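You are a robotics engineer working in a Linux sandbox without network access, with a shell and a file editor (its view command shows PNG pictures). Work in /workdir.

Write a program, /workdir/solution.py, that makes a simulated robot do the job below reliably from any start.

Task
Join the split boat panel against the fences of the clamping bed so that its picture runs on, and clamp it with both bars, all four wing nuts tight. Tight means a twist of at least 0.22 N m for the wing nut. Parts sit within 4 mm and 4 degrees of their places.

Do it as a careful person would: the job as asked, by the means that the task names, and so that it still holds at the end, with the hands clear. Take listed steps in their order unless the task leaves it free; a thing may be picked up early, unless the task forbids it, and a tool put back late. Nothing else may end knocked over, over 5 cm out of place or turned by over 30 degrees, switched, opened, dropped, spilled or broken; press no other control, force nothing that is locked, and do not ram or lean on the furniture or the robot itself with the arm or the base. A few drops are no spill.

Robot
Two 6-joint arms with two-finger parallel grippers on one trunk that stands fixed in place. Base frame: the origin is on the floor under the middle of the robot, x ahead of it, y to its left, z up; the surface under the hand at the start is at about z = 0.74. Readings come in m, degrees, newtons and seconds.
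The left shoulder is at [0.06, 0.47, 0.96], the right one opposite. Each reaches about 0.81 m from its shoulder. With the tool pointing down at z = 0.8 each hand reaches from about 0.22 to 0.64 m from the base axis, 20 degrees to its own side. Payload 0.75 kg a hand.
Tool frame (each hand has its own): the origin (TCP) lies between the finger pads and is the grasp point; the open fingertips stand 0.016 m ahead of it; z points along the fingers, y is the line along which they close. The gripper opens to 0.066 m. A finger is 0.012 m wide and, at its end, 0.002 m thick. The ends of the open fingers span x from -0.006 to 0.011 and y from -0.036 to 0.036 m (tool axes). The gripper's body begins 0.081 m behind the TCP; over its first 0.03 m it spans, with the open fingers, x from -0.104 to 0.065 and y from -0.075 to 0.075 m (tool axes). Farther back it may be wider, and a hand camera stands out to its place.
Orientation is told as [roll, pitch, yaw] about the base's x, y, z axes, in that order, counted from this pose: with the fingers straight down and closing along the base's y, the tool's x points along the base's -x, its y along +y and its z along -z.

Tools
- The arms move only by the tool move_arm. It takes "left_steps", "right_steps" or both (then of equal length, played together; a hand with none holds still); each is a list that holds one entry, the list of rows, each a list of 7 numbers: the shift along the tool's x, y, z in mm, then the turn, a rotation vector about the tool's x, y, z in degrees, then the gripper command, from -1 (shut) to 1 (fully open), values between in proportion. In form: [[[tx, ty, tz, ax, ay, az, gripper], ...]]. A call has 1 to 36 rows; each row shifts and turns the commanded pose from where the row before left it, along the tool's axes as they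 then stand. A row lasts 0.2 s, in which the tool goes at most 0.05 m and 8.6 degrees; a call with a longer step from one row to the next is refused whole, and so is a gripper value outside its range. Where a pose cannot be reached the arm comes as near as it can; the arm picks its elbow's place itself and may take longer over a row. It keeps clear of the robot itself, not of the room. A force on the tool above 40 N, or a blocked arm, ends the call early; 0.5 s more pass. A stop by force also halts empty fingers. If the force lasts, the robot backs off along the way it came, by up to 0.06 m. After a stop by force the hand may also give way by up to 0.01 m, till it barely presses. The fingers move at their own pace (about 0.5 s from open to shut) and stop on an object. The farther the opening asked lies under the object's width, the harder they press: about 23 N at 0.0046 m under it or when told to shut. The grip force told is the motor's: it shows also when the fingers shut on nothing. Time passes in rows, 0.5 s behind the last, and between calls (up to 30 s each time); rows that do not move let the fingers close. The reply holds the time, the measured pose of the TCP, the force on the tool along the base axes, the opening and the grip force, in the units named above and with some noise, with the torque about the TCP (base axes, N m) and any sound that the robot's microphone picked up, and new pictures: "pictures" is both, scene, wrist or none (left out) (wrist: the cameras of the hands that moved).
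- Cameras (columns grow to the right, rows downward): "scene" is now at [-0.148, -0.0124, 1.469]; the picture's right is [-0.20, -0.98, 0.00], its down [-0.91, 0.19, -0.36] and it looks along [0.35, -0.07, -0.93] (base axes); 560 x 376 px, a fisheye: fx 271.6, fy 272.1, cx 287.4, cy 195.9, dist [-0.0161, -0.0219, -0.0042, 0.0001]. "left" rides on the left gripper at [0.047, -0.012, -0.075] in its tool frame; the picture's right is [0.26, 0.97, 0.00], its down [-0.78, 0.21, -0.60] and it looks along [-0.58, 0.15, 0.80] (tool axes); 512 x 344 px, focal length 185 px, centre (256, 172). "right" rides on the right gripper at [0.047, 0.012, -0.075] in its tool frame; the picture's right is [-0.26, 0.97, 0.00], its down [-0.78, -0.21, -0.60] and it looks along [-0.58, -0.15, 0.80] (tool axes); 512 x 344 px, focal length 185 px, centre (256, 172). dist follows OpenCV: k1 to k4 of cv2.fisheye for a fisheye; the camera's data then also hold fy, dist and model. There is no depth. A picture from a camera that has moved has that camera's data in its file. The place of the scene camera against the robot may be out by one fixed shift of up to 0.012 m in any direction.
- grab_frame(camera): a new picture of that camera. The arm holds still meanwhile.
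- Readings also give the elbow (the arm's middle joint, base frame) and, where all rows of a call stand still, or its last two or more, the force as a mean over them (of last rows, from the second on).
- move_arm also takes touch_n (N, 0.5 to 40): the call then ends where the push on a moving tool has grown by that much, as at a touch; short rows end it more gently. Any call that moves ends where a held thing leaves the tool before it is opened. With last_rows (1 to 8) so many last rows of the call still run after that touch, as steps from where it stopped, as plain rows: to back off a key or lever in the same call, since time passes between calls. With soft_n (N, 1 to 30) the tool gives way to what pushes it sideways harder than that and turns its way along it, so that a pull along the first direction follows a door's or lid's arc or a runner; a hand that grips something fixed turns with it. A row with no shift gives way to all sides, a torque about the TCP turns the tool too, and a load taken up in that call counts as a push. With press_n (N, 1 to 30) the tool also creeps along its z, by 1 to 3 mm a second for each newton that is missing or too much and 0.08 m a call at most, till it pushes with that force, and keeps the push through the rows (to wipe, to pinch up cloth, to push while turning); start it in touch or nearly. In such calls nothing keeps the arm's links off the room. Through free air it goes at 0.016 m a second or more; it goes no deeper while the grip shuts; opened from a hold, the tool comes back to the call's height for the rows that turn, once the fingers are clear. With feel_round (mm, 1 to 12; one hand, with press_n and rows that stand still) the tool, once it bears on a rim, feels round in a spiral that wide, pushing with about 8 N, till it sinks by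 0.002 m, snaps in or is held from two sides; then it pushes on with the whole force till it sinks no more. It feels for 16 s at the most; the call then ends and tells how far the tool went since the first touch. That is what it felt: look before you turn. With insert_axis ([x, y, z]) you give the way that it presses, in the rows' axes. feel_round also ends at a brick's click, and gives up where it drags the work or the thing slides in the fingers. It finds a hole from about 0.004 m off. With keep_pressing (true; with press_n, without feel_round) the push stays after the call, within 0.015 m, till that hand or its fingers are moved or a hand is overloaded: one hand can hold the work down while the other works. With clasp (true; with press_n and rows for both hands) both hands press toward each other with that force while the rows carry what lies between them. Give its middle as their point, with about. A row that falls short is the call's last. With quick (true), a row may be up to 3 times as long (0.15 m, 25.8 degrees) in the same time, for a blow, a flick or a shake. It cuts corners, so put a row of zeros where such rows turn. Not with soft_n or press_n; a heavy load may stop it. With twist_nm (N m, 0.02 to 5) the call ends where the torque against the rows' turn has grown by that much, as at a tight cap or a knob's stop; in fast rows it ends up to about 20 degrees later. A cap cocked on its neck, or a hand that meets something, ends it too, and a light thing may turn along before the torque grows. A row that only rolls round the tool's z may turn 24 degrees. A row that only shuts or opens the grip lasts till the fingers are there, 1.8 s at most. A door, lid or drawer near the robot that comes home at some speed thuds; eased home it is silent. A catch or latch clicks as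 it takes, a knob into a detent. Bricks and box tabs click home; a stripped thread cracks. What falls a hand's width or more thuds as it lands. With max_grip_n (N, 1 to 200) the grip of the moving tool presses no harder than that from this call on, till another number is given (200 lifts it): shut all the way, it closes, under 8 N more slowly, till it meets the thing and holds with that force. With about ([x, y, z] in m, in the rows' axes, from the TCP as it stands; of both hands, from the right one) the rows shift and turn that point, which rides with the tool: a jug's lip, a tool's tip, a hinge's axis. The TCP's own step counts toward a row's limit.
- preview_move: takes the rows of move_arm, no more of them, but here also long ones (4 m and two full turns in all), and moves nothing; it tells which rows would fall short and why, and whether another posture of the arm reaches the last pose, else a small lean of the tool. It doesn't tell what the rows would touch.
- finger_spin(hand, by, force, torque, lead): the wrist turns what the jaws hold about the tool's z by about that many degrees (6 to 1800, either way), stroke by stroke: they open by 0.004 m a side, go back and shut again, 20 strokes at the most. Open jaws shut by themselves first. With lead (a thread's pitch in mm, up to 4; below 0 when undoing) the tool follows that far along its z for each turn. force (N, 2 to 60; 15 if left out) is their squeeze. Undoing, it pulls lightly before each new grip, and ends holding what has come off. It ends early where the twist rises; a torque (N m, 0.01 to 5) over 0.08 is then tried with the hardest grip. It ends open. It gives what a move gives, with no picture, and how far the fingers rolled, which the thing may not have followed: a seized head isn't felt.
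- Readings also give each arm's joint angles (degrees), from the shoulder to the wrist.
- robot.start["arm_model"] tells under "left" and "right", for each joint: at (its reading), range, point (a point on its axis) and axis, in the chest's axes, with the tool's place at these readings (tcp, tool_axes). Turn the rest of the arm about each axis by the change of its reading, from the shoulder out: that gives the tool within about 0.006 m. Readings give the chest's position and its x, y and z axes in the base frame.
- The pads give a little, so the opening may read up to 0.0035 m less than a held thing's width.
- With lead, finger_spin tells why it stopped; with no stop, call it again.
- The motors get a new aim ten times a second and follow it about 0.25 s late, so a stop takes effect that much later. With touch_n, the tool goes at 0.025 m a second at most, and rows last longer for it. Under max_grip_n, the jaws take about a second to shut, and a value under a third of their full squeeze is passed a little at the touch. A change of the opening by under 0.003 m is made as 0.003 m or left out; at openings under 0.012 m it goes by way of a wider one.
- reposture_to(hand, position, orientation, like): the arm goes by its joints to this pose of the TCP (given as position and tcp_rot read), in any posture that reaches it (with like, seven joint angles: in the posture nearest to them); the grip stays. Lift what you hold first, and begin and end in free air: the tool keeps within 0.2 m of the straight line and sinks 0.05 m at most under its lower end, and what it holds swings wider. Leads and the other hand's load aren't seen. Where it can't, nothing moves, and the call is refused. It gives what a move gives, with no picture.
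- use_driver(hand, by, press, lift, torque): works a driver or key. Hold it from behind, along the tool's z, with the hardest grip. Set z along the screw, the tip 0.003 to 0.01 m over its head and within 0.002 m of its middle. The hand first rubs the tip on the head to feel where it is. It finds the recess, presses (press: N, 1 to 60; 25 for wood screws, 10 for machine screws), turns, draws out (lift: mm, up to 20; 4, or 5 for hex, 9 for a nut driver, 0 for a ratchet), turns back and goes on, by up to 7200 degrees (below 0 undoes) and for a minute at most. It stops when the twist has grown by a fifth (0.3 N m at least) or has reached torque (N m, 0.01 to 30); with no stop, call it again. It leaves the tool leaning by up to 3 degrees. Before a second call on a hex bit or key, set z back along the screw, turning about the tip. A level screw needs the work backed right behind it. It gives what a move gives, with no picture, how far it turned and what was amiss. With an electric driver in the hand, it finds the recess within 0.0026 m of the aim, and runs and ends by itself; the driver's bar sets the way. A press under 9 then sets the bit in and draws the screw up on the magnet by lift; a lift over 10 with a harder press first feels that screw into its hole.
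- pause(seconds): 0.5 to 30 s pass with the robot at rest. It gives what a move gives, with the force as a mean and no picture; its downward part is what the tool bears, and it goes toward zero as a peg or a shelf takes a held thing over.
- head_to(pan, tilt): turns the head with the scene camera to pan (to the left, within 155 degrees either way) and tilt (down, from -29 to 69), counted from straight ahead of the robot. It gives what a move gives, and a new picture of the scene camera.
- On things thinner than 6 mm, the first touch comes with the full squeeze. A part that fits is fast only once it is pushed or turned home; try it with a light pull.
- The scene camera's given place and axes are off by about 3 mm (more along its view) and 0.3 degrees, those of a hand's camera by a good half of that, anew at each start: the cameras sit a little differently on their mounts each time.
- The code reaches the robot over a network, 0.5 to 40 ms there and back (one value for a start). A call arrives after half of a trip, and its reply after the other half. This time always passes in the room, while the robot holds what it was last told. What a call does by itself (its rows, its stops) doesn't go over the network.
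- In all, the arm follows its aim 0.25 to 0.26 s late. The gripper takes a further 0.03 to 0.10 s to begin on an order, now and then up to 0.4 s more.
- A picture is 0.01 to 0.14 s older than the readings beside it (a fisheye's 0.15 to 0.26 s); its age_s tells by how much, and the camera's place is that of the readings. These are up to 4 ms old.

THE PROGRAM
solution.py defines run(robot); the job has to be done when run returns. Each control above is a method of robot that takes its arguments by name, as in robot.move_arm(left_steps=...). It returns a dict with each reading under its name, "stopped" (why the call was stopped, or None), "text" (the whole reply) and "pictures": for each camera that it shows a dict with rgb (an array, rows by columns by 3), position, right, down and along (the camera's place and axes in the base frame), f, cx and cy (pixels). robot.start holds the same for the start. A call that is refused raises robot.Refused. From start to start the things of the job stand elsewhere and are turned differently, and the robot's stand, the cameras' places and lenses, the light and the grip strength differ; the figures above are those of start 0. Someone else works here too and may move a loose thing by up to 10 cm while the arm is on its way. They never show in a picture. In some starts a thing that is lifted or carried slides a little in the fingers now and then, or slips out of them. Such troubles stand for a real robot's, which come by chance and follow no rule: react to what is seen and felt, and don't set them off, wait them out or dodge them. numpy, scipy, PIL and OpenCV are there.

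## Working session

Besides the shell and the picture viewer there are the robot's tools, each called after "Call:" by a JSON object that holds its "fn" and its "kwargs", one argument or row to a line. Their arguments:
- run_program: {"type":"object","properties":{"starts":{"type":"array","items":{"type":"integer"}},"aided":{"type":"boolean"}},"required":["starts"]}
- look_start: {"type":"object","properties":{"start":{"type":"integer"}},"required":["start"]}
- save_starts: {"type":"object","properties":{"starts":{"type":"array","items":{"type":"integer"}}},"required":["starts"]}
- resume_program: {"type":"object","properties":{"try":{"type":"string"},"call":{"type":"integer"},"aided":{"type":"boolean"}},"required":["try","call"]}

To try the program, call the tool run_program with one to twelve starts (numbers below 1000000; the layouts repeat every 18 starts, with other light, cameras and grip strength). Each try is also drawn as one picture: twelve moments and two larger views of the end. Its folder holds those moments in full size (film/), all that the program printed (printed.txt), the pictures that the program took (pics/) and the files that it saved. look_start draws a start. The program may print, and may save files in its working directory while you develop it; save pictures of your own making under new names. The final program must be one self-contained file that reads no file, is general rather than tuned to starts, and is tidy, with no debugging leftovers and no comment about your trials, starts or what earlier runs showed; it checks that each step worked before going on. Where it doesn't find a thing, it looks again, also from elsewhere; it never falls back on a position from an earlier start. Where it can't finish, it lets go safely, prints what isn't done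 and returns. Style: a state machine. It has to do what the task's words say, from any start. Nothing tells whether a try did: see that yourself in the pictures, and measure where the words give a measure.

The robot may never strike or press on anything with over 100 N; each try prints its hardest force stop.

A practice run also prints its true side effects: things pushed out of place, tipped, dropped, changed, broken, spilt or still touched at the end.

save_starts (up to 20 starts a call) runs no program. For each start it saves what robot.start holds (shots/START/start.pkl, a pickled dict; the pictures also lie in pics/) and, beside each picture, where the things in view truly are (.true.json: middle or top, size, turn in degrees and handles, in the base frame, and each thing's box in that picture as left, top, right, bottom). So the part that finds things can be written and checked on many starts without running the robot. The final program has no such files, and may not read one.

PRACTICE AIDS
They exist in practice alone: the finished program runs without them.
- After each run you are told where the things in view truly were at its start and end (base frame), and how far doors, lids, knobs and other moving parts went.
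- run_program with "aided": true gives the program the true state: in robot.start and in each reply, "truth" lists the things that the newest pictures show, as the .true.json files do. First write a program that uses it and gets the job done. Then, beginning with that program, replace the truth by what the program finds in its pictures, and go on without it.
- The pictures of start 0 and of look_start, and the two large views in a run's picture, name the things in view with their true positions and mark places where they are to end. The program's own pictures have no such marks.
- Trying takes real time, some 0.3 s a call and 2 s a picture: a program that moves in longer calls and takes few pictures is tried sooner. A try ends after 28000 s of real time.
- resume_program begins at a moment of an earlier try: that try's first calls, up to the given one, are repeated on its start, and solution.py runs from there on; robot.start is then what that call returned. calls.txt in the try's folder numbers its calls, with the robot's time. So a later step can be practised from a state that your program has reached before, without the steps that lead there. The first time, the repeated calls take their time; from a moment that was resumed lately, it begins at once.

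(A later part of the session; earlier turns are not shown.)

```bash
cd /workdir; sed -n 108,142p src/20_things.py; cat src/50_cell.py src/55_keep.py
```

```text
    """A finger in the tool's frame, with the gripper shut."""
    def section(x0, x1, y0, y1):
        return box(x0, x1, y0 * side, y1 * side)

    levels = [(15.5, section(-1, 9, 0, 2)), (-33, section(-21, 16, 4, 23)), (-43, section(-24, 18, 5, 24)),
              (-50, section(-22, 29, 6, 24)), (-58, section(-20, 29, 6, 24)), (-66, section(-18, 22, 7, 24))]
    return Model([Solid(slab(back, low, high, front)) for (high, front), (low, back) in zip(levels, levels[1:])])


def make_palm():
    """The rest of the hand in the tool's frame: rail, the two cameras and the wrist."""
    return Model([Solid(slab(box(-27, 27, -72, 72), -108, -79)),
                  Solid(slab(box(27, 68, -24, 24), -98, -71)),
                  Solid(slab(box(-95, -27, -23, 23), -135, -96, box(-104, -60, -23, 23))),
                  Solid(slab(box(-30, 30, -30, 30), -220, -108))], spacing=50, mesh=12)


def make_surrounds():
    """The table, and room left for what stands on it behind the board and to its left."""
    return Model([*TABLE.solids,
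                  Solid(slab(box(138, 420, -265, 305), -BOARD_DROP, 260, box(215, 420, -265, 305))),
                  Solid(slab(box(-110, 260, 445, 700), -BOARD_DROP, 130, box(-70, 220, 470, 620)))], spacing=500)


PIECES = {name: make_piece(*cuts) for name, cuts in zip(PIECE_NAMES, zip(CUTS, CUTS[1:]))}
BAR, NUT, BED, BOARD = make_bar(), make_nut(), make_bed(), make_board()
BENCH = Model(BED.solids + BOARD.solids, spacing=2)
FINGERS, PALM = {side: make_finger(side) for side in (-1, 1)}, make_palm()
NUT_MIDDLE = np.array([0, 0, 9.5]) * MM
FOREARM = Model([Solid(slab(box(-35, 35, -35, 35), 0, 300))], spacing=50, mesh=25)
TABLE = Model([Solid(slab(box(-900, 900, -900, 900), -99, -BOARD_DROP))], spacing=500)
SURROUNDS = make_surrounds()
UNSEEN = Model([Solid(slab(box(-260, 220, -520, 520), 0, 75))], spacing=500)     # room for parts not yet found


# ----------------------------------------------------------------------------- moving and seeing

TABLE_HEIGHT = 0.74
LEVERS = np.array([3, 3, 2, 1.2, 1.2, 0.6])     # how much each joint moves the hand


@dataclass(eq=False)
class Thing:
    """A loose part."""
    name: str
    model: Model
    pose: np.ndarray = None     # where it was last seen or put
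    known: bool = False         # it is believed to be there still
    close: bool = False         # that has been seen from close by
    grip: np.ndarray = None     # its pose in the tool's frame, while it is held
    troubles: int = 0           # how often a step with it has gone wrong
    checks: int = 0             # how often it has been measured at its place
    strokes: int = 0            # how often a nut has been given half a turn
    seatings: int = 0           # how often a nut has been turned till it was tight
    tight: bool = False


class Cell:
    """The two arms and what is known of the bench: moves that keep clear, looks and calibration."""

    def __init__(self, robot, things):
        self.robot = robot
        self.arms = [Arm(robot, 'left'), Arm(robot, 'right')]
        self.things = things
        self.set_base(shift(-0.6, 0, -TABLE_HEIGHT - BOARD_DROP * MM))

    def set_base(self, pose):
        self.base = pose
        for arm in self.arms:
            arm.base = pose

    @property
    def bed_distance(self):
        """How far ahead of the robot the bed stands."""
        return inverse(self.base)[0, 3]

    def other(self, arm):
        return self.arms[arm is self.arms[0]]

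    def nearest_arm(self, point):
        return min(self.arms, key=lambda arm: np.linalg.norm(arm.shoulder - point))

    def placed(self, *but):
        """The bench and the things whose places are known, as (model, pose)."""
        for arm in self.arms:
            if arm.load:
                arm.load.pose = arm.pose @ arm.load.grip
        return [(BENCH, ORIGIN)] + [(thing.model, thing.pose) for thing in self.things
                                    if thing.known and thing not in but]

    def obstacles(self, arm, *but):
        other = self.other(arm)
        return self.placed(arm.load, *but) + [(SURROUNDS, ORIGIN)] + other.parts(other.q)

    def route(self, arm, goal):
        """A clear way to joint angles, as a list of joint angles; None if none is found."""
        obstacles, load = self.obstacles(arm), arm.load and (arm.load.model, arm.load.grip)

        def rise(q):
            way, room = [q], arm.room(q, obstacles, load=load)
            while room < 24 * MM and len(way) < 7:
                higher = arm.joints(shift(z=10 * MM) @ arm.tool(way[-1]), 0.0)
                if higher is None or (more := arm.room(higher, obstacles, load=load)) < room - 1 * MM:
                    break
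                way, room = [*way, higher], more
            return way, (arm.tool(way[-1]), room)

        def clear(a, b):
            for q in np.linspace(a, b, 2 + int(np.abs((b - a) * LEVERS).max() / (5 * DEG))):
                needed = min(room - 2 * MM + 0.15 * apart(arm.tool(q), end)[0] for end, room in ends)
                if arm.room(q, obstacles, load=load) < min(needed, 20 * MM):
                    return False
            return True

        def raised(q, angle):
            return np.minimum(q + np.array([0, -1, 0.3, 0, 0.4, 0]) * angle * DEG, arm.linkage.high - 2 * DEG)

        (up, down), ends = zip(rise(arm.q), rise(goal))
        for first, second in ((0, 0), (8, 8), (16, 16), (25, 25), (0, 16), (16, 0), (40, 40)):
            way = [up[-1], raised(up[-1], first), raised(down[-1], second), down[-1]]
            if all(clear(a, b) for a, b in zip(way, way[1:])):
                return up[1:] + way[1:3] + down[::-1]
        return None

    def travel(self, arm, goal, rest=1):
        arm.base = self.base
        way = None if goal is None else self.route(arm, goal)
        if way is None:
            raise Trouble(f'no clear way for the {arm.side} arm')
        if arm.play(way, rest=rest)['stopped'] or apart(arm.pose, arm.tool(goal))[0] > 30 * MM:
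            raise Trouble(f'the {arm.side} arm was held up on its way')

    def park(self, arm):
        goal = arm.linkage.backward(aim(arm.linkage.shoulder + (0.3, 0, 0.05), 0, 0))
        if np.abs(goal - arm.q)[:5].max() > 5 * DEG:
            self.travel(arm, np.r_[goal[:5], np.clip(arm.q[5], -2, 2)])

    def call_on(self, arm):
        """Make room for an arm."""
        self.park(self.other(arm))
        return arm

    def viewpoints(self, arm, point, distances, leans=(0, 15, 30, 45, 60), row=70):
        """Joint angles from which the hand camera sees a point over the fingertips."""
        ray = unit(arm.camera[:3, :3] @ (0, (row - 172) / 185, 1))
        outward = heading(point - arm.shoulder)
        found = []
        for distance, lean, roll in itertools.product(distances, leans, range(-180, 180, 30)):
            for azimuth in (0, -50, 50) if lean else (0,):
                pose = aim(point, outward + azimuth * DEG, lean * DEG, (roll + azimuth) * DEG)
                found.append(arm.joints(pose @ shift(*(-ray * distance - arm.camera[:3, 3])), 6 * DEG))
        return [q for q in found if q is not None]

    def look_at(self, arm, point, distance, unlike=(), wary=False):
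        """A picture of a point from well above, and from another side than in the views `unlike`."""
        def cost(q):
            way = unit(arm.eye(arm.tool(q))[:3, 3] - point)
            alike = max((way @ unit(view.pose[:3, 3] - point) for view in unlike), default=0)
            return 3 * (1 - way[2]) + 15 * max(alike - 0.85, 0) + 0.25 * np.abs((q - arm.q) * LEVERS).max()

        obstacles = self.obstacles(arm) + [(UNSEEN, ORIGIN)] * wary
        for farther in (1, 1.4, 2):
            for q in sorted(self.viewpoints(arm, point, [distance * farther]), key=cost):
                if arm.room(q, obstacles) > 20 * MM and self.route(arm, q):
                    self.travel(arm, q, rest=2)
                    return self.look(arm)
        raise Trouble(f'the {arm.side} camera has no place to look from')

    def look(self, arm):
        """A picture, with its light and colour cast judged from the bench."""
        other = self.other(arm)
        view = arm.look(other.parts(other.q))
        pixels = np.stack(np.meshgrid(np.arange(4, 512, 8.0), np.arange(4, 344, 8.0)), -1)
        _, colours, which = cast(self.placed(), view.pose[:3, 3], view.rays(pixels))
        bare = (which == 0) & view.shows(pixels).ravel()
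        if bare.sum() > 60:
            arm.tint = np.median(tone(view.sample(pixels, 2.0)).reshape(-1, 3)[bare] - tone(colours[bare]), 0)
        view.tint = arm.tint
        return view

    def find_bench(self):
        """The bench's rough place, from the scene camera."""
        for arm in self.arms:
            self.park(arm)
        for pan, tilt in ((0, 45), (25, 55), (-25, 35)):
            view = View(self.robot.head_to(pan=pan, tilt=tilt)['pictures']['scene'])
            chart = Chart([view], shift(0.55, 0, TABLE_HEIGHT + 30 * MM), (0.4, 0.6), 5 * MM)
            score, pose = chart.correlate(BENCH, (0.14, 0.17), np.arange(-30, 31, 3) * DEG)
            if score > 0.36:
                self.set_base(shift(z=18 * MM) @ inverse(pose))
                return
        raise Trouble('the clamping bed is not to be seen')

    def calibrate(self, count=9):
        """Find the bench's place and the errors of the arms' readings from pictures, and return these."""
        sightings = []
        for arm in self.arms:
            self.call_on(arm)
            obstacles = self.obstacles(arm) + [(UNSEEN, ORIGIN)]
            free = np.array([q for q in self.viewpoints(arm, np.zeros(3), (0.25, 0.33))
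                             if unit(arm.eye(arm.tool(q))[:3, 3])[2] > 0.68 and arm.room(q, obstacles) > 28 * MM])
            chosen = [min(free, key=lambda q: arm.eye(arm.tool(q))[2, 2])]
            while len(chosen) < count:
                spread = np.linalg.norm((free[:, None] - chosen) * LEVERS, axis=2).min(1)
                chosen.append(free[spread.argmax()])
            for q in chosen[:1] + sorted(chosen[1:], key=lambda q: q[5]):
                self.travel(arm, q, rest=2)
                view = self.look(arm)
                fit = fit_pose([view], BENCH, ORIGIN, belief(30, 5), scales=(7, 5, 3, 2, 1, 1))
                if fit.share > 0.35:
                    sightings.append((arm, view, inverse(view.pose) @ fit.pose, fit.information))
                    self.adjust(sightings)
            if sum(seen_by is arm for seen_by, *_ in sightings) < count / 2:
                raise Trouble(f'the {arm.side} camera does not make out the bed')
        for arm, view, *_ in sightings:
            view.pose = self.base @ arm.camera_pose(view, arm.offsets, arm.mount)
        return [view for _, view, *_ in sightings]

    def adjust(self, sightings):
        """The least-squares calibration."""
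        floor = np.diag(np.r_[[0.2 * MM] * 3, [0.04 * DEG] * 3] ** 2)
        weights = [np.linalg.inv(np.linalg.cholesky(np.linalg.inv(information + np.eye(6)) + floor))
                   for *_, information in sightings]
        doubt = np.r_[OFFSET_DOUBT, MOUNT_DOUBT, OFFSET_DOUBT, MOUNT_DOUBT, 0.03, 0.03, 0.005, 0.008, 0.008, 0.1]
        known = np.r_[np.ravel([(arm.offsets, arm.mount) for arm in self.arms]), to_six(inverse(self.base))]
        prior = np.r_[np.zeros(24), known[24:26], TABLE_HEIGHT + BOARD_DROP * MM, 0, 0, known[29]]

        def misfits(values):
            values = prior + values * doubt
            errors = []
            for (arm, view, seen, _), weight in zip(sightings, weights):
                offsets, mount = values[:24].reshape(2, 2, 6)[self.arms.index(arm)]
                expected = inverse(arm.camera_pose(view, offsets, mount)) @ to_pose(values[24:])
                errors.append(weight @ to_six(inverse(seen) @ expected))
            return np.array(errors)

        def robust(values):
            errors = misfits(values)
            return np.r_[(errors / (1 + np.mean(errors ** 2, 1, keepdims=True) / 4) ** 0.25).ravel(), values]

        best = least_squares(robust, (known - prior) / doubt, method='lm', ftol=1e-4).x
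        values = prior + best * doubt
        for arm, (offsets, mount) in zip(self.arms, values[:24].reshape(2, 2, 6)):
            arm.offsets, arm.mount = offsets, mount
        self.set_base(inverse(to_pose(values[24:])))


# ------------------------------------------------------------------------ keeping track of things

SURVEY = np.array([(-150, 170, 10), (0, 250, 10), (60, 400, 10), (-90, 400, 10)]) * MM
LEAST_WORTH = {NUT: 1.0, BAR: 0.62}


def upright_bar(pose):
    """Of a bar's two like poses, the one with its y or z axis up."""
    return pose if pose[2, 1] + pose[2, 2] > 0 else pose @ turn(0, np.pi)


def middle_of(thing):
    return carry(thing.pose, NUT_MIDDLE if thing.model is NUT else np.zeros(3))


class Lookout(Cell):
    """Finds the loose things and measures where they are."""

    def identify(self, views, things):
        """Look for things anywhere in these pictures.  A doubtful find is only noted as a place to look at."""
        def accept(thing, fit):
            least = LEAST_WORTH.get(thing.model, 0.55)
            if fit and fit.worth > least - 0.3:
                thing.pose, thing.known = upright_bar(fit.pose) if thing.model is BAR else fit.pose, fit.worth > least

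        for thing in things:
            if not thing.known and thing.model is not NUT:
                fits = fit_long(views, thing.model, self.placed(), (0, 90) if thing.model is BAR else (0,))
                accept(thing, max(fits, key=lambda fit: fit.worth, default=None))
        nuts = [thing for thing in things if thing.model is NUT and not thing.known]
        for spot in nut_spots(views, self.placed())[:12] if nuts else ():
            fit = fit_nut(views, spot, self.placed())
            if fit and all(np.linalg.norm(carry(fit.pose, NUT_MIDDLE) - middle_of(other)) > 16 * MM
                           for other in self.things if other.known and other.model is NUT):
                accept(nuts[0], fit)
            nuts = [nut for nut in nuts if not nut.known]
            if not nuts:
                break

    def survey(self, things, views=(), offset=np.zeros(3)):
        """Look over the whole work place for things."""
        views = list(views)
        for arm, side in zip(self.arms, (1, -1)):
            self.call_on(arm)
            for point in SURVEY:
                views.append(self.look_at(arm, (point + offset) * (1, side, 1), 0.24, views[-1:], wary=True))
        self.identify(views, things)

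    def inspect(self, thing, distance, count=2, wary=False):
        """Look for a thing around its last place, from several sides."""
        point = middle_of(thing)
        point[2] = from_above(self.placed(thing), point)[0] + 10 * MM
        arm, views = self.call_on(self.nearest_arm(point)), []
        for _ in range(count):
            views.append(self.look_at(arm, point, distance, views, wary))
        thing.known = False
        self.identify(views, [thing])
        thing.close = thing.known and not wary

    def search(self, thing):
        """Find a thing again: first around where it was last, then everywhere."""
        for offset in np.array([(0, 0, 0), (70, -90, 0), (-60, 70, 0)]) * MM:
            if thing.pose is not None:
                self.inspect(thing, 0.24, 3, wary=True)
            if not thing.known:
                self.survey([thing], offset=offset)
            if thing.known:
                return
        raise Trouble(f'the {thing.name} is not to be seen')

    def track(self, thing, views, millimetres=(5, 5, 1.5), degrees=(2, 1, 3)):
        """Measure a thing that should lie near its known place; the doubts are along its level axes."""
        level_axes = level(*thing.pose[:3, 3], heading(thing.pose[:3, 0]))
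        prior = belief(millimetres, degrees, inverse(level_axes) @ thing.pose)
        scales = (3, 2, 1, 1) if max(millimetres) > 3 else (2, 1, 1)
        fit = fit_pose(views, thing.model, thing.pose, prior, self.placed(thing), scales)
        thing.known = fit.share > (0.5 if thing.model is NUT else 0.34) and fit.count > 15
        if not thing.known:
            raise Trouble(f'the {thing.name} is not where it was')
        thing.pose = fit.pose

    def check(self, things, millimetres, degrees):
        """Look at things that have been put on the bed, and measure where they are."""
        point = np.mean([thing.pose[:3, 3] for thing in things], 0)
        arm = min(self.arms, key=lambda arm: np.linalg.norm(arm.pose[:3, 3] - point))
        view = self.register(arm, self.look_at(self.call_on(arm), point, 0.2))
        for thing in things:
            self.track(thing, [view], millimetres, degrees)
            thing.close = True

    def register(self, arm, view):
        """Trim an arm's calibration, till it next travels, so that the bed is where a picture shows it."""
        about_eye = inverse(view.pose)
        prior = np.linalg.inv(sum(np.linalg.inv(part) for part in (belief(1.5, 0.1), belief(1, 0.4, about_eye))))
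        fit = fit_pose([view], BENCH, ORIGIN, prior, self.placed()[1:])
        if fit.count > 25:
            if fit.share < 0.25:
                raise Trouble('the bed is not where it should be')
            arm.base, view.pose = inverse(fit.pose) @ arm.base, inverse(fit.pose) @ view.pose
            self.base = blend(self.base, shift(*(arm.base @ inverse(self.base))[:2, 3]) @ self.base, 0.3)
        return view

    def follow_bench(self, motion):
        """Note that the work board has slid; what lies beside it on the table has stayed behind."""
        back = inverse(level(*motion[:2, 3], 0, heading(motion[:3, 0])))
        self.set_base(back @ self.base)
        for thing in self.things:
            if thing.pose is not None and BOARD.gap(middle_of(thing) * (1, 1, 0)) > 0:
                thing.pose = back @ thing.pose

    def check_bench(self):
        """See where the bench stands now."""
        view = self.look_at(self.call_on(self.nearest_arm(np.zeros(3))), np.zeros(3), 0.25)
        fit = fit_pose([view], BENCH, ORIGIN, belief((20, 20, 1), (0.3, 0.3, 4)), self.placed()[1:], (7, 5, 3, 2, 1, 1))
        if fit.share < 0.35:
            raise Trouble('the bed is not where it should be')
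        self.follow_bench(fit.pose)

    def measure_grip(self, arm, helped=False):
        """See how the load sits between the fingers; the other hand's camera may help."""
        thing = arm.load
        views = [self.register(each, self.look(each)) for each in [arm] + [self.other(arm)] * helped]
        doubts = (4, 1, 4), (1.5, 8, 6 if thing.model is NUT else 1.5)
        fits, least = [], 0.45 if thing.model is NUT else 0.22
        for angle, along in ((0, 0), (15, 0), (-15, 0), (0, 12), (0, -12), (30, 0), (-30, 0)):
            grip = shift(*PAD + along * MM * X) @ turn(1, angle * DEG) @ shift(*-PAD) @ thing.grip
            fits.append(fit_pose(views, thing.model, arm.pose @ grip, belief(*doubts, shift(*-PAD) @ grip),
                                 self.placed(thing), (4, 3, 2, 1, 1)))
            if fits[-1].share > least + 0.25:
                break
        best = max(fits, key=lambda fit: fit.share)
        if best.share < least:
            raise Trouble(f'the {thing.name} is not in the fingers as it should be')
        thing.grip = inverse(arm.pose) @ best.pose
```

```bash
cd /workdir; cat src/60_plan.py src/65_hands.py
```

```text
# ------------------------------------------------------------------------------------ planning

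APPROACH = 50 * MM       # how far back along the fingers the hand comes in from
HOVER = 30 * MM          # how far over its place a load is measured


@dataclass
class Hold:
    """A way to hold a thing: the tool's pose in its frame.  Only a firm hold takes it to its place."""
    pose: np.ndarray
    width: float
    cost: float
    firm: bool


@dataclass
class Transfer:
    """One pick and place.  The thing is let go at `release`; on a relay it comes to lie at `rest`."""
    arm: Arm
    hold: Hold
    release: np.ndarray
    rest: np.ndarray


@functools.cache
def holds_of(model):
    def about(place, width, most, cost=0.0, firm=True):
        return [Hold(place @ turn(1, np.pi - lean * DEG) @ turn(2, flip) @ shift(*-PAD), width, cost, firm)
                for lean in range(-most, most + 1, 10) for flip in (0, np.pi)]

    if model is NUT:
        by_boss = about(ORIGIN, 18.6 * MM, 60)
        for hold in by_boss:
            hold.pose[2, 3] += 2.8 * MM - carry(hold.pose, FINGERS[1].corners)[:, 2].min()
        by_wing_tips = about(level(0, 0, 18 * MM, np.pi / 2), 42 * MM, 140, firm=False)
        by_faces = [about(shift(z=5.5 * MM) @ turn(0, side), 11 * MM, 40, 0.5, False) for side in (-np.pi / 2, np.pi / 2)]
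        return sum(by_faces, by_boss + by_wing_tips)
    holds = []
    for roll in (0, np.pi / 2) if model is BAR else (0,):
        x, y, z = carry(turn(0, roll), model.corners).T
        ends = [x.min(), x.max()]
        left, right = ([side(y[x * end > 0]) for end in ends] for side in (np.max, np.min))
        middles = np.add(left, right) / 2
        for along in np.array([0, -15, 15, -30, 30, -45, 45]) * MM:
            place = level(along, np.interp(along, ends, middles), z.max() - 8 * MM, np.diff(middles)[0] / np.ptp(x))
            holds += about(turn(0, -roll) @ place, np.interp(along, ends, np.subtract(left, right)), 60,
                           (along / (30 * MM)) ** 2, firm=not roll)
    return holds


def relays(thing, others):
    """Free flat places for a thing to wait at: (release pose, resting pose, cost)."""
    model = thing.model
    if model is NUT:
        xs, ys, step = (-150, -80, 0), (-330, -260, -195, -60, 0, 60, 195, 260, 330), 30
        half, rim, ways = np.array([24, 24]) * MM, 10 * MM, [(tilt, 0) for tilt in (0, -12, 12, -24, 24)] + [(90, 90)]
    else:
        xs, ys, step = (-150, -110, -70, -35, 0), (-300, -240, *range(-200, 201, 25), 240, 300), 15
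        half, rim, ways = model.high[:2], 9 * MM, [(0, 0)]
        if model is BAR and abs(thing.pose[2, 2]) < 0.7:
            ways += [(36, 0), (144, 0)]
    x, y, yaw = every(xs, ys, range(0, 360, step))
    places = level(x * MM, y * MM, 0, yaw * DEG)
    chart = Chart([], ORIGIN, SEARCHED, 3 * MM)
    relief = from_above(others, chart.spots)[0]

    def heights(reach):
        grid = every(*(np.linspace(-r, r, 2 + int(r / (2 * MM))) for r in reach)).T
        cells = (places[:, None, :2, 3] + grid @ places[:, :2, :2].transpose(0, 2, 1) + SEARCHED) / chart.cell
        return relief[tuple(np.moveaxis(cells.round().astype(int), -1, 0))]

    tops = heights(half + rim).max(1)
    free = (heights(np.minimum(half * 0.6, 14 * MM)).min(1) > tops - 1.5 * MM) & (tops > -1 * MM) & (tops < 45 * MM)
    overhang = np.mean(heights(half) < tops[:, None] - 1.5 * MM, 1)
    found = []
    for place, top, loose in zip(places[free], tops[free], overhang[free]):
        cost = np.linalg.norm(place[:2, 3] - thing.pose[:2, 3]) + 10 * top + 2 * loose
        for tilts in np.array(ways) * DEG:
            poses = [place @ shift(z=top - carry(stance, model.corners)[:, 2].min()) @ stance for stance in turn(0, tilts)]
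            found.append((*poses, cost + 4 * np.sin(tilts[0] - tilts[1]) ** 2))
    return found


class Planner(Lookout):
    """Chooses arms, holds and relays that bring a thing to its place."""

    def play_room(self, arm, thing, pose, hold):
        """How much wider than a thing the fingers can open around it; 0 if the hand has no room there."""
        obstacles = self.placed(thing) + [(SURROUNDS, ORIGIN), (thing.model, pose)]
        tool = pose @ hold.pose
        way = [arm.joints(tool @ shift(z=-back)) for back in (0, APPROACH / 3, APPROACH)]
        if arm.joints(shift(z=HOVER) @ tool) is None or any(q is None for q in way):
            return 0
        for extra in np.array([20, 13, 7]) * MM:
            opening = min(hold.width + extra, FULL_OPENING)
            if all(arm.room(q, obstacles, opening) > 1.5 * MM for q in way) and \
                    clearance(carry(tool, PALM.skin), obstacles) > 6 * MM:
                return extra
        return 0

    def strains(self, thing, poses):
        """How awkward each hold is for each arm, with a thing at each of these poses."""
        tools = np.array([hold.pose for hold in holds_of(thing.model)])
        table = np.zeros((2, len(poses), len(tools)), np.float32)
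        for first in range(0, len(poses), 40):
            part = np.array(poses[first:first + 40])[:, None]
            tool = part @ tools
            bottom, hand_bottom = ((pose[..., 2, :3] @ model.corners.T).min(-1) + pose[..., 2, 3]
                                   for pose, model in ((part, thing.model), (tool, PALM)))
            possible = (hand_bottom > bottom + 4 * MM) & (tool[..., 2, 2] < -np.cos(62 * DEG))
            for arm, rows in zip(self.arms, table[:, first:first + 40]):
                sight = tool[possible][:, 2, :3] @ unit(arm.camera[:3, 3] - PAD)
                rows[:], rows[possible] = np.inf, arm.strain(tool[possible]) + 0.8 * (1 - sight)
        return table

    def plan(self, thing, goals):
        """The cost and the transfers of the easiest way to one of the goals.

        A goal is a list of poses through which the thing is led in one hold, and a cost.
        After repeated troubles with a thing, chance has a say, so that other holds are tried.
        """
        holds = holds_of(thing.model)
        releases, rests, costs = zip(*((way[0], None, cost) for way, cost in goals), *relays(thing, self.placed(thing)))
        starts = (thing.pose, *rests[len(goals):])
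        put = self.strains(thing, releases)
        worst = np.max([self.strains(thing, poses) for poses in zip(*(way for way, _ in goals))], 0)
        put[:, :len(goals)] += np.where([hold.firm for hold in holds], 0.5 * worst, np.inf)
        put += np.float32(costs)[:, None]
        get = self.strains(thing, starts) + np.float32([4 + hold.cost for hold in holds])
        get += np.clip(thing.troubles - 1, 0, 3) * np.random.default_rng(thing.troubles).random(get[:, :1].shape)

        @functools.cache
        def clear(taking, a, k, h):
            table, poses = (get, starts) if taking else (put, releases)
            extra = self.play_room(self.arms[a], thing, poses[k], holds[h])
            table[a, k, h] += np.inf if not extra else 0.7 * (taking and extra < 10 * MM)
            return extra > 0

        for a, h in np.argwhere(np.isfinite(get[:, 0])):
            clear(True, a, 0, h)
        for _ in range(600):
            ahead = np.where(np.arange(len(releases)) < len(goals), 0, np.inf).astype(np.float32)
            for _ in range(4):
                onward = put + ahead[:, None]
                totals = get + onward.min(1)[:, None]
                ahead[len(goals):] = totals.min((0, 2))[1:]
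            if not np.isfinite(totals[:, 0].min()):
                break
            steps, start = [], 0
            while len(steps) < 4:
                a, h = np.unravel_index(totals[:, start].argmin(), totals[:, start].shape)
                k = onward[a, :, h].argmin()
                if not clear(True, a, start, h) & clear(False, a, k, h):
                    break
                steps.append(Transfer(self.arms[a], holds[h], releases[k], rests[k]))
                if k < len(goals):
                    return totals[:, 0].min(), steps
                start = k - len(goals) + 1
        return np.inf, []


# ------------------------------------------------------------------------------------ handling

class Hands(Planner):
    """Takes, carries, sets down and pushes things."""

    def grasp(self, arm, thing, hold):
        self.call_on(arm)
        for _ in range(3):
            expected, extra = thing.pose, self.play_room(arm, thing, thing.pose, hold)
            if not extra:
                raise Trouble(f'there is no room to take the {thing.name} that way')
            arm.opening = min(hold.width + extra, FULL_OPENING)
            self.travel(arm, arm.joints(thing.pose @ hold.pose @ shift(z=-APPROACH)), rest=2)
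            self.track(thing, [self.look(arm)])
            if apart(expected, thing.pose)[0] < 8 * MM:
                break
        tool = thing.pose @ hold.pose
        arm.settle(tool @ shift(z=-18 * MM), 3 * MM)
        arm.settle(tool, tries=2)
        miss = (inverse(arm.pose) @ tool)[:3, 3]
        arm.grip(0)
        if abs(arm.width + 1.5 * MM - hold.width) > 4 * MM:
            thing.known = False
            arm.grip(min(hold.width + extra, FULL_OPENING))
            raise Trouble(f'the fingers did not close on the {thing.name} as they should')
        thing.grip = shift(miss[0], 0, miss[2]) @ inverse(hold.pose)

    def take(self, arm, thing, hold):
        self.grasp(arm, thing, hold)
        arm.load = thing
        arm.slide(shift(z=HOVER) @ arm.pose, 12 * MM)

    def bring(self, arm, pose):
        """Carry the load to a pose in the air, and see how it sits in the hand there."""
        self.travel(arm, arm.joints(pose @ inverse(arm.load.grip), 1 * DEG), rest=2)
        self.measure_grip(arm)

    def set_down(self, arm, release, rest, snug=None):
        """Land the load at a pose, slide it on by `snug` and let go; it should then lie at `rest`."""
        tool = release @ inverse(arm.load.grip)
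        arm.settle(shift(z=12 * MM) @ tool, 2.5 * MM)
        arm.settle(shift(z=3 * MM) @ tool, tries=2)
        arm.slide(shift(z=-4 * MM) @ tool, 3 * MM, rest=1, touching=True)
        if snug is not None:
            arm.slide(shift(*snug + (arm.pose - tool)[2, 3] * Z) @ tool, 3 * MM, rest=1, touching=True)
        miss = (arm.pose @ arm.load.grip)[:2, 3] - release[:2, 3]
        self.let_go(arm, shift(*miss) @ rest)

    def put_aside(self, arm):
        """Set the load down at a free place; whether there is one in reach."""
        thing, others = arm.load, self.placed(arm.load)
        hold, places = Hold(inverse(thing.grip), arm.width + 1.5 * MM, 0, False), relays(thing, others)
        costs = arm.strain(np.array([release for release, *_ in places]) @ hold.pose) + [cost for *_, cost in places]
        for k in np.argsort(costs)[:min(40, np.isfinite(costs).sum())]:
            release, rest, _ = places[k]
            above = arm.joints(shift(z=HOVER) @ release @ hold.pose)
            if self.play_room(arm, thing, release, hold) and self.route(arm, above):
                self.travel(arm, above)
                self.set_down(arm, release, rest)
                return True
        return False

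    def put_down(self, arm):
        """Lower the load onto what is beneath it, and let go."""
        others, points = self.placed(arm.load), carry(arm.load.pose, arm.load.model.skin)
        gap = np.min(points[:, 2] - from_above(others, points)[0])
        arm.dip(PAD, carry(arm.pose, PAD)[2] - gap - 2 * MM, 8 * MM)
        self.let_go(arm, arm.pose @ arm.load.grip)

    def let_go(self, arm, rest, extra=8 * MM):
        thing, arm.load = arm.load, None
        thing.pose, thing.close = rest, False
        arm.grip(min(arm.width + 1.5 * MM + extra, FULL_OPENING))
        self.withdraw(arm)

    def withdraw(self, arm):
        """Draw the empty fingers back the way they point."""
        if arm.width > arm.opening + 3 * MM:
            arm.grip(min(arm.width + 12 * MM, FULL_OPENING))
        try:
            way = arm.line(arm.pose @ shift(z=-35 * MM))
        except Trouble:
            way = [arm.q - np.eye(6)[1] * 4 * DEG]
        if arm.play(way, 15 * MM)['stopped']:
            raise Trouble(f'the {arm.side} hand is caught')

    def pushers(self, thing, point, way, distance):
        """Arms and poses in which the shut fingertips touch a point on a thing's side, the easiest first."""
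        tips = np.concatenate([finger.skin for finger in FINGERS.values()])
        obstacles, found = self.placed(thing) + [(SURROUNDS, ORIGIN)], []
        for azimuth, lean, roll in every(range(-90, 91, 30), (0, 15, 30, 45), range(-180, 180, 45)).T * DEG:
            tool = aim(np.zeros(3), heading(way) + azimuth, lean, roll)
            points = carry(tool, tips)
            points[:, 2] -= (lowest := points[:, 2].min())
            front = max(points[points[:, 2] < 14 * MM], key=lambda spot: spot @ way)
            tool = shift(*point - (front[0], front[1], lowest + 3 * MM)) @ tool
            for arm in self.arms:
                strain = max(arm.strain(shift(*way * along) @ tool) for along in (-8 * MM, distance + 8 * MM))
                travel = np.abs((arm.reach(tool)[0] - arm.q) * LEVERS).max()
                if np.isfinite(strain):
                    found.append((strain + 0.4 * travel + 0.2 * abs(azimuth), arm, tool))
        for _, arm, tool in sorted(found, key=lambda option: option[0]):
            start = shift(*-way * 6 * MM) @ tool
            way_in = [arm.joints(pose) for pose in (shift(z=HOVER) @ start, start, shift(*way * distance) @ tool)]
            if all(q is not None and arm.room(q, obstacles, 0) > 4 * MM for q in way_in):
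                yield arm, tool

    def push(self, thing, point, way, distance, beyond):
        """Push a point on a thing's side by a distance, to a stop, aiming a little beyond it."""
        arm, tool = next(self.pushers(thing, carry(thing.pose, point), way, distance), (None, None))
        if arm is None:
            raise Trouble(f'neither arm can push the {thing.name}')
        self.call_on(arm).opening = 0
        start, end = shift(*-way * 6 * MM) @ tool, shift(*way * distance) @ tool
        self.travel(arm, arm.joints(shift(z=HOVER) @ start), rest=1)
        arm.settle(shift(z=15 * MM) @ start, 3 * MM)
        arm.settle(start, 2 * MM, 2)
        for more in (0, 2.5 * MM):
            arm.slide(shift(*way * (beyond + more)) @ end, 5 * MM, rest=1, touching=True)
            if (arm.pose[:3, 3] - end[:3, 3]) @ way > 0:
                break
        arm.slide(shift(*-way * 6 * MM) @ end, 10 * MM)
        arm.slide(shift(*-way * 6 * MM + HOVER * Z) @ end)
        thing.pose = shift(*way * distance) @ thing.pose
        return arm
```

```bash
cd /workdir; cat src/70_clamp.py src/90_job.py
```

```text
# ------------------------------------------------------------------------------------ clamping

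BAR_TOP = (BED_TOP + 2 * THICK) * MM
UNDERSIDE = -THICK / 2 * MM * Z
TAPS = np.r_[[(0, 0)], ring(0, 0, 1.3, 6)[[0, 3, 1, 4, 2, 5]], ring(0, 0, 2.4, 10)] * MM
FIRST_TURN = np.arange(0, 61, 15) * DEG     # of a nut in the fingers that set it on
FINGERTIPS = np.array([0, 0, 15.5]) * MM
FORK_OPENING = 28 * MM
FORK_PLAY = 42 * DEG        # from the middle between a nut's wings to the touch of a wing
STROKE_END = np.pi / 2 + FORK_PLAY / 2
SNUG, TIGHT = 0.22, 0.5     # N m
FREE_STROKES, MOST_STROKES = 10, 20     # half turns of a nut from the top of its stud


def stud_under(nut):
    """The place of the stud on which a nut sits; None for a loose nut."""
    if nut.known and nut.pose[2, 2] > 0.9 and nut.pose[2, 3] > BAR_TOP - 6 * MM:
        return next((stud for stud in STUDS if np.linalg.norm(nut.pose[:2, 3] / MM - stud) < 5), None)
    return None


def fork_pose(arm, stud, lean):
    """The tool over a stud, leaning away from the shoulder, with the fingertips beside the nut."""
    wings = np.r_[np.multiply(stud, MM), BAR_TOP + 19 * MM]
    tool = aim(wings, heading(wings - arm.shoulder), lean)
    return tool @ shift(z=min(8 * MM, 14 * MM - 26 * MM * np.sin(lean)) / np.cos(lean) - FINGERTIPS[2])


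class Clamper(Hands):
    """Puts the bars and the nuts on the studs, and turns the nuts."""

    def ask_help(self, arm, point):
        """Bring the other hand's camera to look at a point; whether it has a place for that."""
        try:
            self.look_at(self.other(arm), point, 0.18)
        except Trouble:
            return False
        return True

    def hover(self, arm, goal, helped):
        """Hold the load just over a pose and measure it there."""
        arm.settle(shift(z=6 * MM) @ goal @ inverse(arm.load.grip), 2 * MM)
        self.measure_grip(arm, helped)

    def tap(self, arm, goal, point, depth):
        """Lower the load through a pose, aiming with one of its points; how far that sinks beneath."""
        spot, height = carry(arm.load.grip, point), carry(goal, point)[2]
        arm.take_aim(goal @ inverse(arm.load.grip), spot)
        return height - arm.dip(spot, height - depth)

    def guide(self, arm, poses, speed=4 * MM):
        """Lead the load, which touches something, through those of these poses that are in reach."""
        way = [arm.q]
        for pose in poses:
            q = arm.joints(pose @ inverse(arm.load.grip), 0.0)
            if q is not None and np.abs(q - way[-1]).max() < 90 * DEG:
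                way.append(q)
        if arm.play(way, speed, rest=1, touching=True)['stopped']:
            raise Trouble(f'the {arm.load.name} is stuck')

    def lay_on_studs(self, arm, entry):
        """Lower the held bar over its studs from the pose `entry`, in which it meets them."""
        bar = arm.load
        seat = level(carry(entry, UNDERSIDE)[0], 0, BAR_TOP - THICK / 2 * MM, heading(entry[:3, 0]))
        self.bring(arm, shift(z=20 * MM) @ entry)
        helped = self.ask_help(arm, seat[:3, 3] + (0, np.sign(self.other(arm).shoulder[1]) * 0.1, 0.03))
        for miss in TAPS[:7]:
            self.hover(arm, entry, helped)
            aimed = shift(*miss) @ entry
            self.tap(arm, aimed, UNDERSIDE, 7 * MM)
            for angle in (1, -2, 1):
                arm.roll(angle * DEG, 1 * DEG)
            self.guide(arm, [blend(aimed, seat, part) for part in (0.35, 0.55)])
            if carry(arm.pose @ bar.grip, UNDERSIDE)[2] < (STUD_TOP - 11) * MM:
                self.guide(arm, [blend(aimed, seat, 0.8), shift(z=-2 * MM) @ seat])
                return self.let_go(arm, seat)
            self.guide(arm, [shift(z=12 * MM) @ entry])
        raise Trouble('the bar does not go over its studs')

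    def start_nut(self, arm, entry):
        """Set the held nut on a stud's top at the pose `entry` and turn it till the thread catches."""
        nut, stud = arm.load, entry[:3, 3]
        nut.strokes, nut.seatings, nut.tight = 0, 0, False
        self.bring(arm, shift(z=20 * MM) @ entry)
        for miss in TAPS:
            self.hover(arm, entry, False)
            self.tap(arm, shift(*miss) @ entry, np.zeros(3), 6 * MM)
            seated = shift(z=-3 * MM) @ arm.pose @ nut.grip
            self.guide(arm, seated @ turn(2, -FIRST_TURN[1:]), 8 * MM)
            low = (arm.pose @ nut.grip)[2, 3]
            if arm.dip(nut.grip[:3, 3], low + 7 * MM) < low + 2.5 * MM:
                arm.dip(nut.grip[:3, 3], low)
                return self.let_go(arm, level(*stud - 2 * MM * Z, heading((arm.pose @ nut.grip)[:3, 0])))
        raise Trouble('the wing nut does not catch on its stud')

    def fork_place(self, stud):
        """The arm and the pose, as upright as may be, in which the fingers can turn a nut like a fork."""
        for lean, arm in itertools.product(np.arange(0, 31, 2) * DEG, sorted(
                self.arms, key=lambda arm: np.linalg.norm(arm.shoulder[:2] / MM - stud))):
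            tool = fork_pose(arm, stud, lean)
            if arm.joints(tool, 10 * DEG) is not None and arm.joints(tool @ shift(z=-APPROACH)) is not None:
                return arm, tool
        return None

    def overreach(self, x, lean):
        """How much nearer the board has to come for the hands to lean no more than that over the studs at x."""
        for distance in range(0, 300, 5):
            places = [self.fork_place((x - distance, y)) for _, y in STUDS[:2]]
            if all(place and lean_of(place[1]) <= lean for place in places):
                break
        return distance * MM

    def slide_board(self, bar, distance):
        """Take a bar that is on its studs by its middle, and slide the work board away from the robot with it."""
        motion = shift(*self.base[:3, 0] * distance)
        options = [(max(arm.strain(pose @ hold.pose) for pose in (bar.pose, motion @ bar.pose)), arm, hold)
                   for arm in self.arms for hold in holds_of(BAR) if hold.firm and not hold.cost]
        _, arm, hold = min(options, key=lambda option: option[0])
        self.grasp(arm, bar, hold)
        start = arm.pose
        arm.haul(motion @ start)
        self.follow_bench(arm.pose @ inverse(start))
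        arm.grip(hold.width + 16 * MM)
        self.withdraw(arm)
        self.check_bench()

    def find_wings(self, arm, nut):
        """See that a nut is on its stud, and how its wings stand."""
        view = self.register(arm, self.look(arm))
        x, y = np.multiply(stud_under(nut), MM)
        fits = [fit_pose([view], NUT, level(x, y, BAR_TOP + height * MM, yaw * DEG), belief((1, 1, 2), (2, 2, 15)),
                         self.placed(nut), (3, 2, 1, 1)) for yaw in range(0, 180, 30) for height in (1, 6)]
        best = max(fits, key=lambda fit: fit.share)
        if best.share < 0.5:
            nut.known = False
            raise Trouble('a wing nut is no longer on its stud')
        nut.pose = best.pose

    def set_fork(self, arm, place, nut):
        """Put the open fingers of a hand between a nut's wings."""
        self.call_on(arm).opening = FORK_OPENING
        self.travel(arm, arm.joints(place @ shift(z=-APPROACH) @ turn(2, -135 * DEG), 0.0), rest=2)
        self.find_wings(arm, nut)
        tool = place @ turn(2, wrap(heading(nut.pose[:3, 0] @ place[:3, :3]) + np.pi / 3, np.pi) - np.pi / 3)
        arm.slide(tool @ shift(z=-APPROACH + 10 * MM))
        arm.settle(tool @ shift(z=-32 * MM), 2 * MM)
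        arm.settle(tool)
        arm.ease()

    def centre_fork(self, arm, place):
        drift = carry(arm.pose, FINGERTIPS) - carry(place, FINGERTIPS)
        if np.linalg.norm(drift) > 3 * MM:
            arm.settle(shift(*-drift) @ arm.pose, 2 * MM)
            arm.ease()

    def regrip(self, arm, place, way):
        """After a stroke (way 1: clockwise), take the fingers back round the outside of the wings."""
        arm.opening = 56 * MM
        arm.roll(-way * (np.pi + FORK_PLAY))
        self.centre_fork(arm, place)
        arm.grip(FORK_OPENING)
        if arm.width > FORK_OPENING + 4 * MM:
            raise Trouble('the fingers have closed on the wings of a nut')

    def stroke(self, arm, place, pace):
        """Turn a nut clockwise as far as the wrist goes; whether it has come tight."""
        if not arm.roll(STROKE_END - arm.rolled, pace, twist_nm=SNUG)['stopped']:
            return False
        self.centre_fork(arm, place)
        for _ in range(int((STROKE_END - arm.rolled) / (4 * DEG)) + 8):
            arm.roll(4 * DEG, rest=1)
            if arm.twist > TIGHT:
                if carry(arm.pose, FINGERTIPS)[2] < BAR_TOP + 4 * MM:
                    raise Trouble('the fingers have sunk onto the bar')
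                return True
        return False

    def turn_nut(self, nut, slack=0.0):
        """Turn a nut down stroke by stroke till it is tight, and then back by the angle `slack`."""
        if not (found := self.fork_place(stud_under(nut))):
            raise Trouble('neither arm can turn a wing nut')
        arm, place = found
        self.set_fork(arm, place, nut)
        while not self.stroke(arm, place, (23 if nut.strokes < FREE_STROKES else 8) * DEG):
            nut.strokes += 1
            if nut.strokes % MOST_STROKES == 0:
                raise Trouble('a wing nut does not come tight')
            self.regrip(arm, place, 1)
        nut.seatings, nut.tight = nut.seatings + 1, not slack
        arm.roll(-FORK_PLAY)
        while slack > 0:
            sweep = np.clip(arm.rolled + STROKE_END - FORK_PLAY, 0, slack)
            arm.roll(-FORK_PLAY - sweep, 16 * DEG)
            slack -= sweep
            if slack > 0:
                self.regrip(arm, place, -1)
            else:
                arm.roll(FORK_PLAY)
        nut.pose = level(*nut.pose[:2, 3], BAR_TOP, heading(arm.pose[:3, 1]) + np.pi / 2)
        self.withdraw(arm)

# ------------------------------------------------------------------------------------- the job

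MOST_TROUBLES = 25
BAR_SEATS = (FAR * MM, NEAR * MM)
MOST_DRAW, LEAST_BED_DISTANCE = 0.15, 0.425     # for the board to stay on the table and clear of the robot


def piece_error(piece):
    """A piece's shift from its place and its turn from there."""
    home = PIECES[piece.name][1]
    return piece.pose[:3, 3] - home[:3, 3], to_six(inverse(home) @ piece.pose)[3:]


def is_joined(piece):
    """Whether a piece is home.  One that has often been pushed and measured may be a little farther off."""
    offset, turned = piece_error(piece)
    limit = min(1.9 + 0.3 * piece.checks, 3.3)
    return np.linalg.norm(offset) < limit * MM and np.linalg.norm(turned) < 0.8 * limit * DEG


def is_in_lane(piece):
    """Whether a piece lies on the bed where pushing will bring it home."""
    offset, turned = piece_error(piece)
    return -30 * MM < offset[0] < 14 * MM and -40 * MM < offset[1] < 3 * MM and abs(offset[2]) < 5 * MM \
        and abs(turned[0]) < 3 * DEG and abs(turned[1]) < 4 * DEG and abs(turned[2]) < 10 * DEG


def is_on_studs(bar, x):
    return bar.known and np.linalg.norm(bar.pose[:2, 3] - (x, 0)) < 4 * MM and abs(bar.pose[0, 0]) < 0.03 \
        and bar.pose[2, 3] < (STUD_TOP + 5) * MM


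class Job:
    """The state machine.  Each state is a method that does one step and returns the next state."""

    def __init__(self, robot):
        self.pieces = [Thing(name, model) for name, (model, _) in PIECES.items()]
        self.bars = [Thing('clamping bar', BAR) for _ in BAR_SEATS]
        self.nuts = [Thing('wing nut', NUT) for _ in STUDS]
        self.hands = Clamper(robot, self.pieces + self.bars + self.nuts)
        self.thing, self.goals, self.pushes, self.troubles = None, [], 0, 0
        self.bed_distance = None    # as it was found
        self.state, self.failed = self.get_ready, None

    def run(self):
        while self.state:
            try:
                self.state = self.state()
            except (Trouble, self.hands.robot.Refused) as trouble:
                print(f'Trouble: {trouble}.')
                self.troubles += 1
                self.failed, self.state = self.state, self.recover if self.troubles < MOST_TROUBLES + 4 else self.report

    def get_ready(self):
        self.hands.find_bench()
        self.hands.survey(self.hands.things, self.hands.calibrate())
        self.bed_distance = self.hands.bed_distance
        return self.choose

    def choose(self):
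        """Pick the next step from what is known."""
        if self.troubles >= MOST_TROUBLES:
            return self.next_for_board() or self.finish
        return self.next_for_pieces() or self.next_for_bars() or self.next_for_nuts(NEAR) \
            or self.next_for_nuts(FAR) or self.next_for_board() or self.finish

    def next_for_pieces(self):
        for self.thing in self.pieces:
            if not self.thing.known:
                return self.search
            if not is_joined(self.thing):
                return self.push_piece if is_in_lane(self.thing) and self.pushes < 6 else self.lay_piece
            if not self.thing.close:
                return self.check_pieces
        return None

    def next_for_bars(self):
        loose = [bar for bar in self.bars if not any(is_on_studs(bar, x) for x in BAR_SEATS)]
        for x in BAR_SEATS:
            for self.thing in self.bars:
                if is_on_studs(self.thing, x):
                    break
            else:
                self.goals = [([level(x, 0, STUD_TOP * MM, yaw * DEG) @ turn(0, tilt * DEG) @ shift(*-UNDERSIDE)],
                               (tilt / 5) ** 2) for yaw in (90, -90) for tilt in range(-24, 25, 3)]
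                return self.pick(loose, self.lay_bar)
            if not self.thing.close:
                return self.check_bar
        return None

    def next_for_nuts(self, x):
        """A bar's two nuts are put on, and then turned tight by turns, each of them twice."""
        pair = [nut for nut in self.nuts if stud_under(nut) and stud_under(nut)[0] == x]
        if len(pair) == 2 and all(nut.seatings > 1 for nut in pair):
            return None
        if self.hands.overreach(x, 11 * DEG) and self.room_to_draw() > 15 * MM:
            return self.draw_board
        for _, y in STUDS[:2]:
            if (x, y) not in map(stud_under, pair):
                self.goals = [(level(x * MM, y * MM, STUD_TOP * MM, yaw * DEG - FIRST_TURN), 0) for yaw in range(0, 360, 15)]
                loose = [nut for nut in self.nuts if not stud_under(nut)]
                return self.pick([nut for nut in loose if nut.known and nut.pose[1, 3] * y > 0] or loose, self.put_nut)
        self.thing, mate = sorted(pair, key=lambda nut: (nut.seatings, nut.tight))
        return self.tighten_nut if mate.seatings else self.run_nut_down

    def next_for_board(self):
        return self.return_board if abs(self.bed_distance - self.hands.bed_distance) > 20 * MM else None

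    def room_to_draw(self):
        """How much nearer the work board may come."""
        return self.hands.bed_distance - max(self.bed_distance - MOST_DRAW, LEAST_BED_DISTANCE)

    def near_bar(self):
        return min(self.bars, key=lambda bar: bar.pose[0, 3])

    def pick(self, things, state):
        """Of like things, go on with one that is in the board's way, else with the easiest to bring to the goals."""
        def cost(thing):
            if not thing.known:
                return 1e3
            return self.hands.plan(thing, self.goals)[0] + thing.troubles - 20 * (thing.pose[0, 3] < BOARD.low[0])

        self.thing = min(things, key=cost) if len(things) > 1 else things[0]
        return self.search if not self.thing.known else state if self.thing.close else self.inspect

    def search(self):
        self.hands.search(self.thing)
        return self.choose

    def inspect(self):
        self.hands.inspect(self.thing, 0.15 if self.thing.model is NUT else 0.22)
        return self.choose

    def fetch(self):
        """Take the thing up.  Returns the transfer if it goes to a goal; a relay is finished here."""
        _, steps = self.hands.plan(self.thing, self.goals)
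        if not steps:
            raise Trouble(f'neither arm can bring the {self.thing.name} to its place')
        step = steps[0]
        self.hands.take(step.arm, self.thing, step.hold)
        if step.rest is None:
            return step
        self.hands.bring(step.arm, shift(z=HOVER) @ step.release)
        self.hands.set_down(step.arm, step.release, step.rest)
        return None

    def lay_piece(self):
        home = PIECES[self.thing.name][1]
        self.goals = [([shift(-6 * MM, -gap * MM) @ home], gap / 30) for gap in (14, 20, 27)]
        if step := self.fetch():
            self.hands.bring(step.arm, shift(z=HOVER) @ step.release)
            self.hands.set_down(step.arm, step.release, step.release, 8 * MM * X)
            self.pushes = self.thing.checks = 0
        return self.choose

    def push_piece(self):
        piece, (offset, turned) = self.thing, piece_error(self.thing)
        outline = piece.model.solids[0].rings[0] * (1, 1, 0)
        self.pushes += 1
        if offset[0] > 2 * MM and self.pushes > 1:
            self.hands.push(piece, outline[2:].mean(0), -X, offset[0] + 3 * MM, 0)
        elif -offset[0] > max(2 * MM, 0.4 * -offset[1]) or (-offset[0] > -offset[1] and abs(turned[2]) < 1 * DEG):
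            self.hands.push(piece, outline[:2].mean(0), X, -offset[0], (1 + self.pushes) * MM)
        else:
            self.hands.push(piece, outline[1:3].mean(0), Y, -offset[1], (1 + self.pushes) * MM)
        return self.check_pieces

    def check_pieces(self):
        laid = [piece for piece in self.pieces if piece.known and is_in_lane(piece) or piece is self.thing]
        for piece in laid:
            piece.pose = level(*piece.pose[:2, 3], PIECES[piece.name][1][2, 3], heading(piece.pose[:3, 0]))
            piece.checks += 1
        self.hands.check(laid, (4, 4, 0.15), (0.2, 0.1, 3))
        return self.choose

    def lay_bar(self):
        if step := self.fetch():
            self.hands.lay_on_studs(step.arm, step.release)
            if self.near_bar() is self.thing:
                self.unsettle()
        return self.choose

    def check_bar(self):
        self.hands.check([self.thing], (2, 2, 6), (2, 3, 1))
        return self.choose

    def put_nut(self):
        if step := self.fetch():
            self.hands.start_nut(step.arm, step.release)
        return self.choose

    def run_nut_down(self):
        """A bar's first nut levers its other end up, so it is turned back till the bar lies flat again."""
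        self.hands.turn_nut(self.thing, slack=290 * DEG)
        return self.choose

    def tighten_nut(self):
        self.hands.turn_nut(self.thing)
        return self.choose

    def draw_board(self):
        """Draw the work nearer, so that the hands can stand upright over the far studs."""
        self.hands.slide_board(self.near_bar(), -min(self.hands.overreach(FAR, 5 * DEG), self.room_to_draw()))
        self.unsettle()
        return self.choose

    def return_board(self):
        self.hands.slide_board(self.near_bar(), self.bed_distance - 4 * MM - self.hands.bed_distance)
        return self.choose

    def unsettle(self):
        """The loose things have to be looked at again."""
        clamped = any(nut.tight for nut in self.nuts)
        for thing in self.nuts if clamped else self.nuts + self.pieces:
            thing.close = False

    def recover(self):
        """After a trouble: empty the hands, bring them clear, and doubt what was believed."""
        hands = self.hands
        for arm in hands.arms:
            if thing := arm.load:
                hands.placed()
                if arm.width < 4 * MM:
                    arm.load = None
                elif self.failed == self.recover or not hands.put_aside(arm):
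                    hands.put_down(arm)
                thing.known = False
            if arm.room(arm.q, hands.obstacles(arm)) < 12 * MM:
                hands.withdraw(arm)
        if self.bed_distance is None:
            return self.get_ready if self.troubles < MOST_TROUBLES else self.report
        self.thing.close, self.thing.troubles = False, self.thing.troubles + 1
        if self.failed != self.recover:
            hands.check_bench()
        return self.choose if self.thing.known or self.troubles >= MOST_TROUBLES else self.search

    def finish(self):
        for arm in self.hands.arms:
            self.hands.park(arm)
        return self.report

    def report(self):
        lacks = [f'the {piece.name} is not joined' for piece in self.pieces if not (piece.known and is_joined(piece))]
        lacks += ['a bar is not on its studs' for x in BAR_SEATS if not any(is_on_studs(bar, x) for bar in self.bars)]
        lacks += ['a wing nut is not tight' for nut in self.nuts if not (stud_under(nut) and nut.tight)]
        if self.bed_distance and self.next_for_board():
            lacks.append('the work board is not back in its place')
        print('Not done: ' + '; '.join(lacks) + '.' if lacks else 'The panel is joined and clamped.')


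def run(robot):
    Job(robot).run()
```

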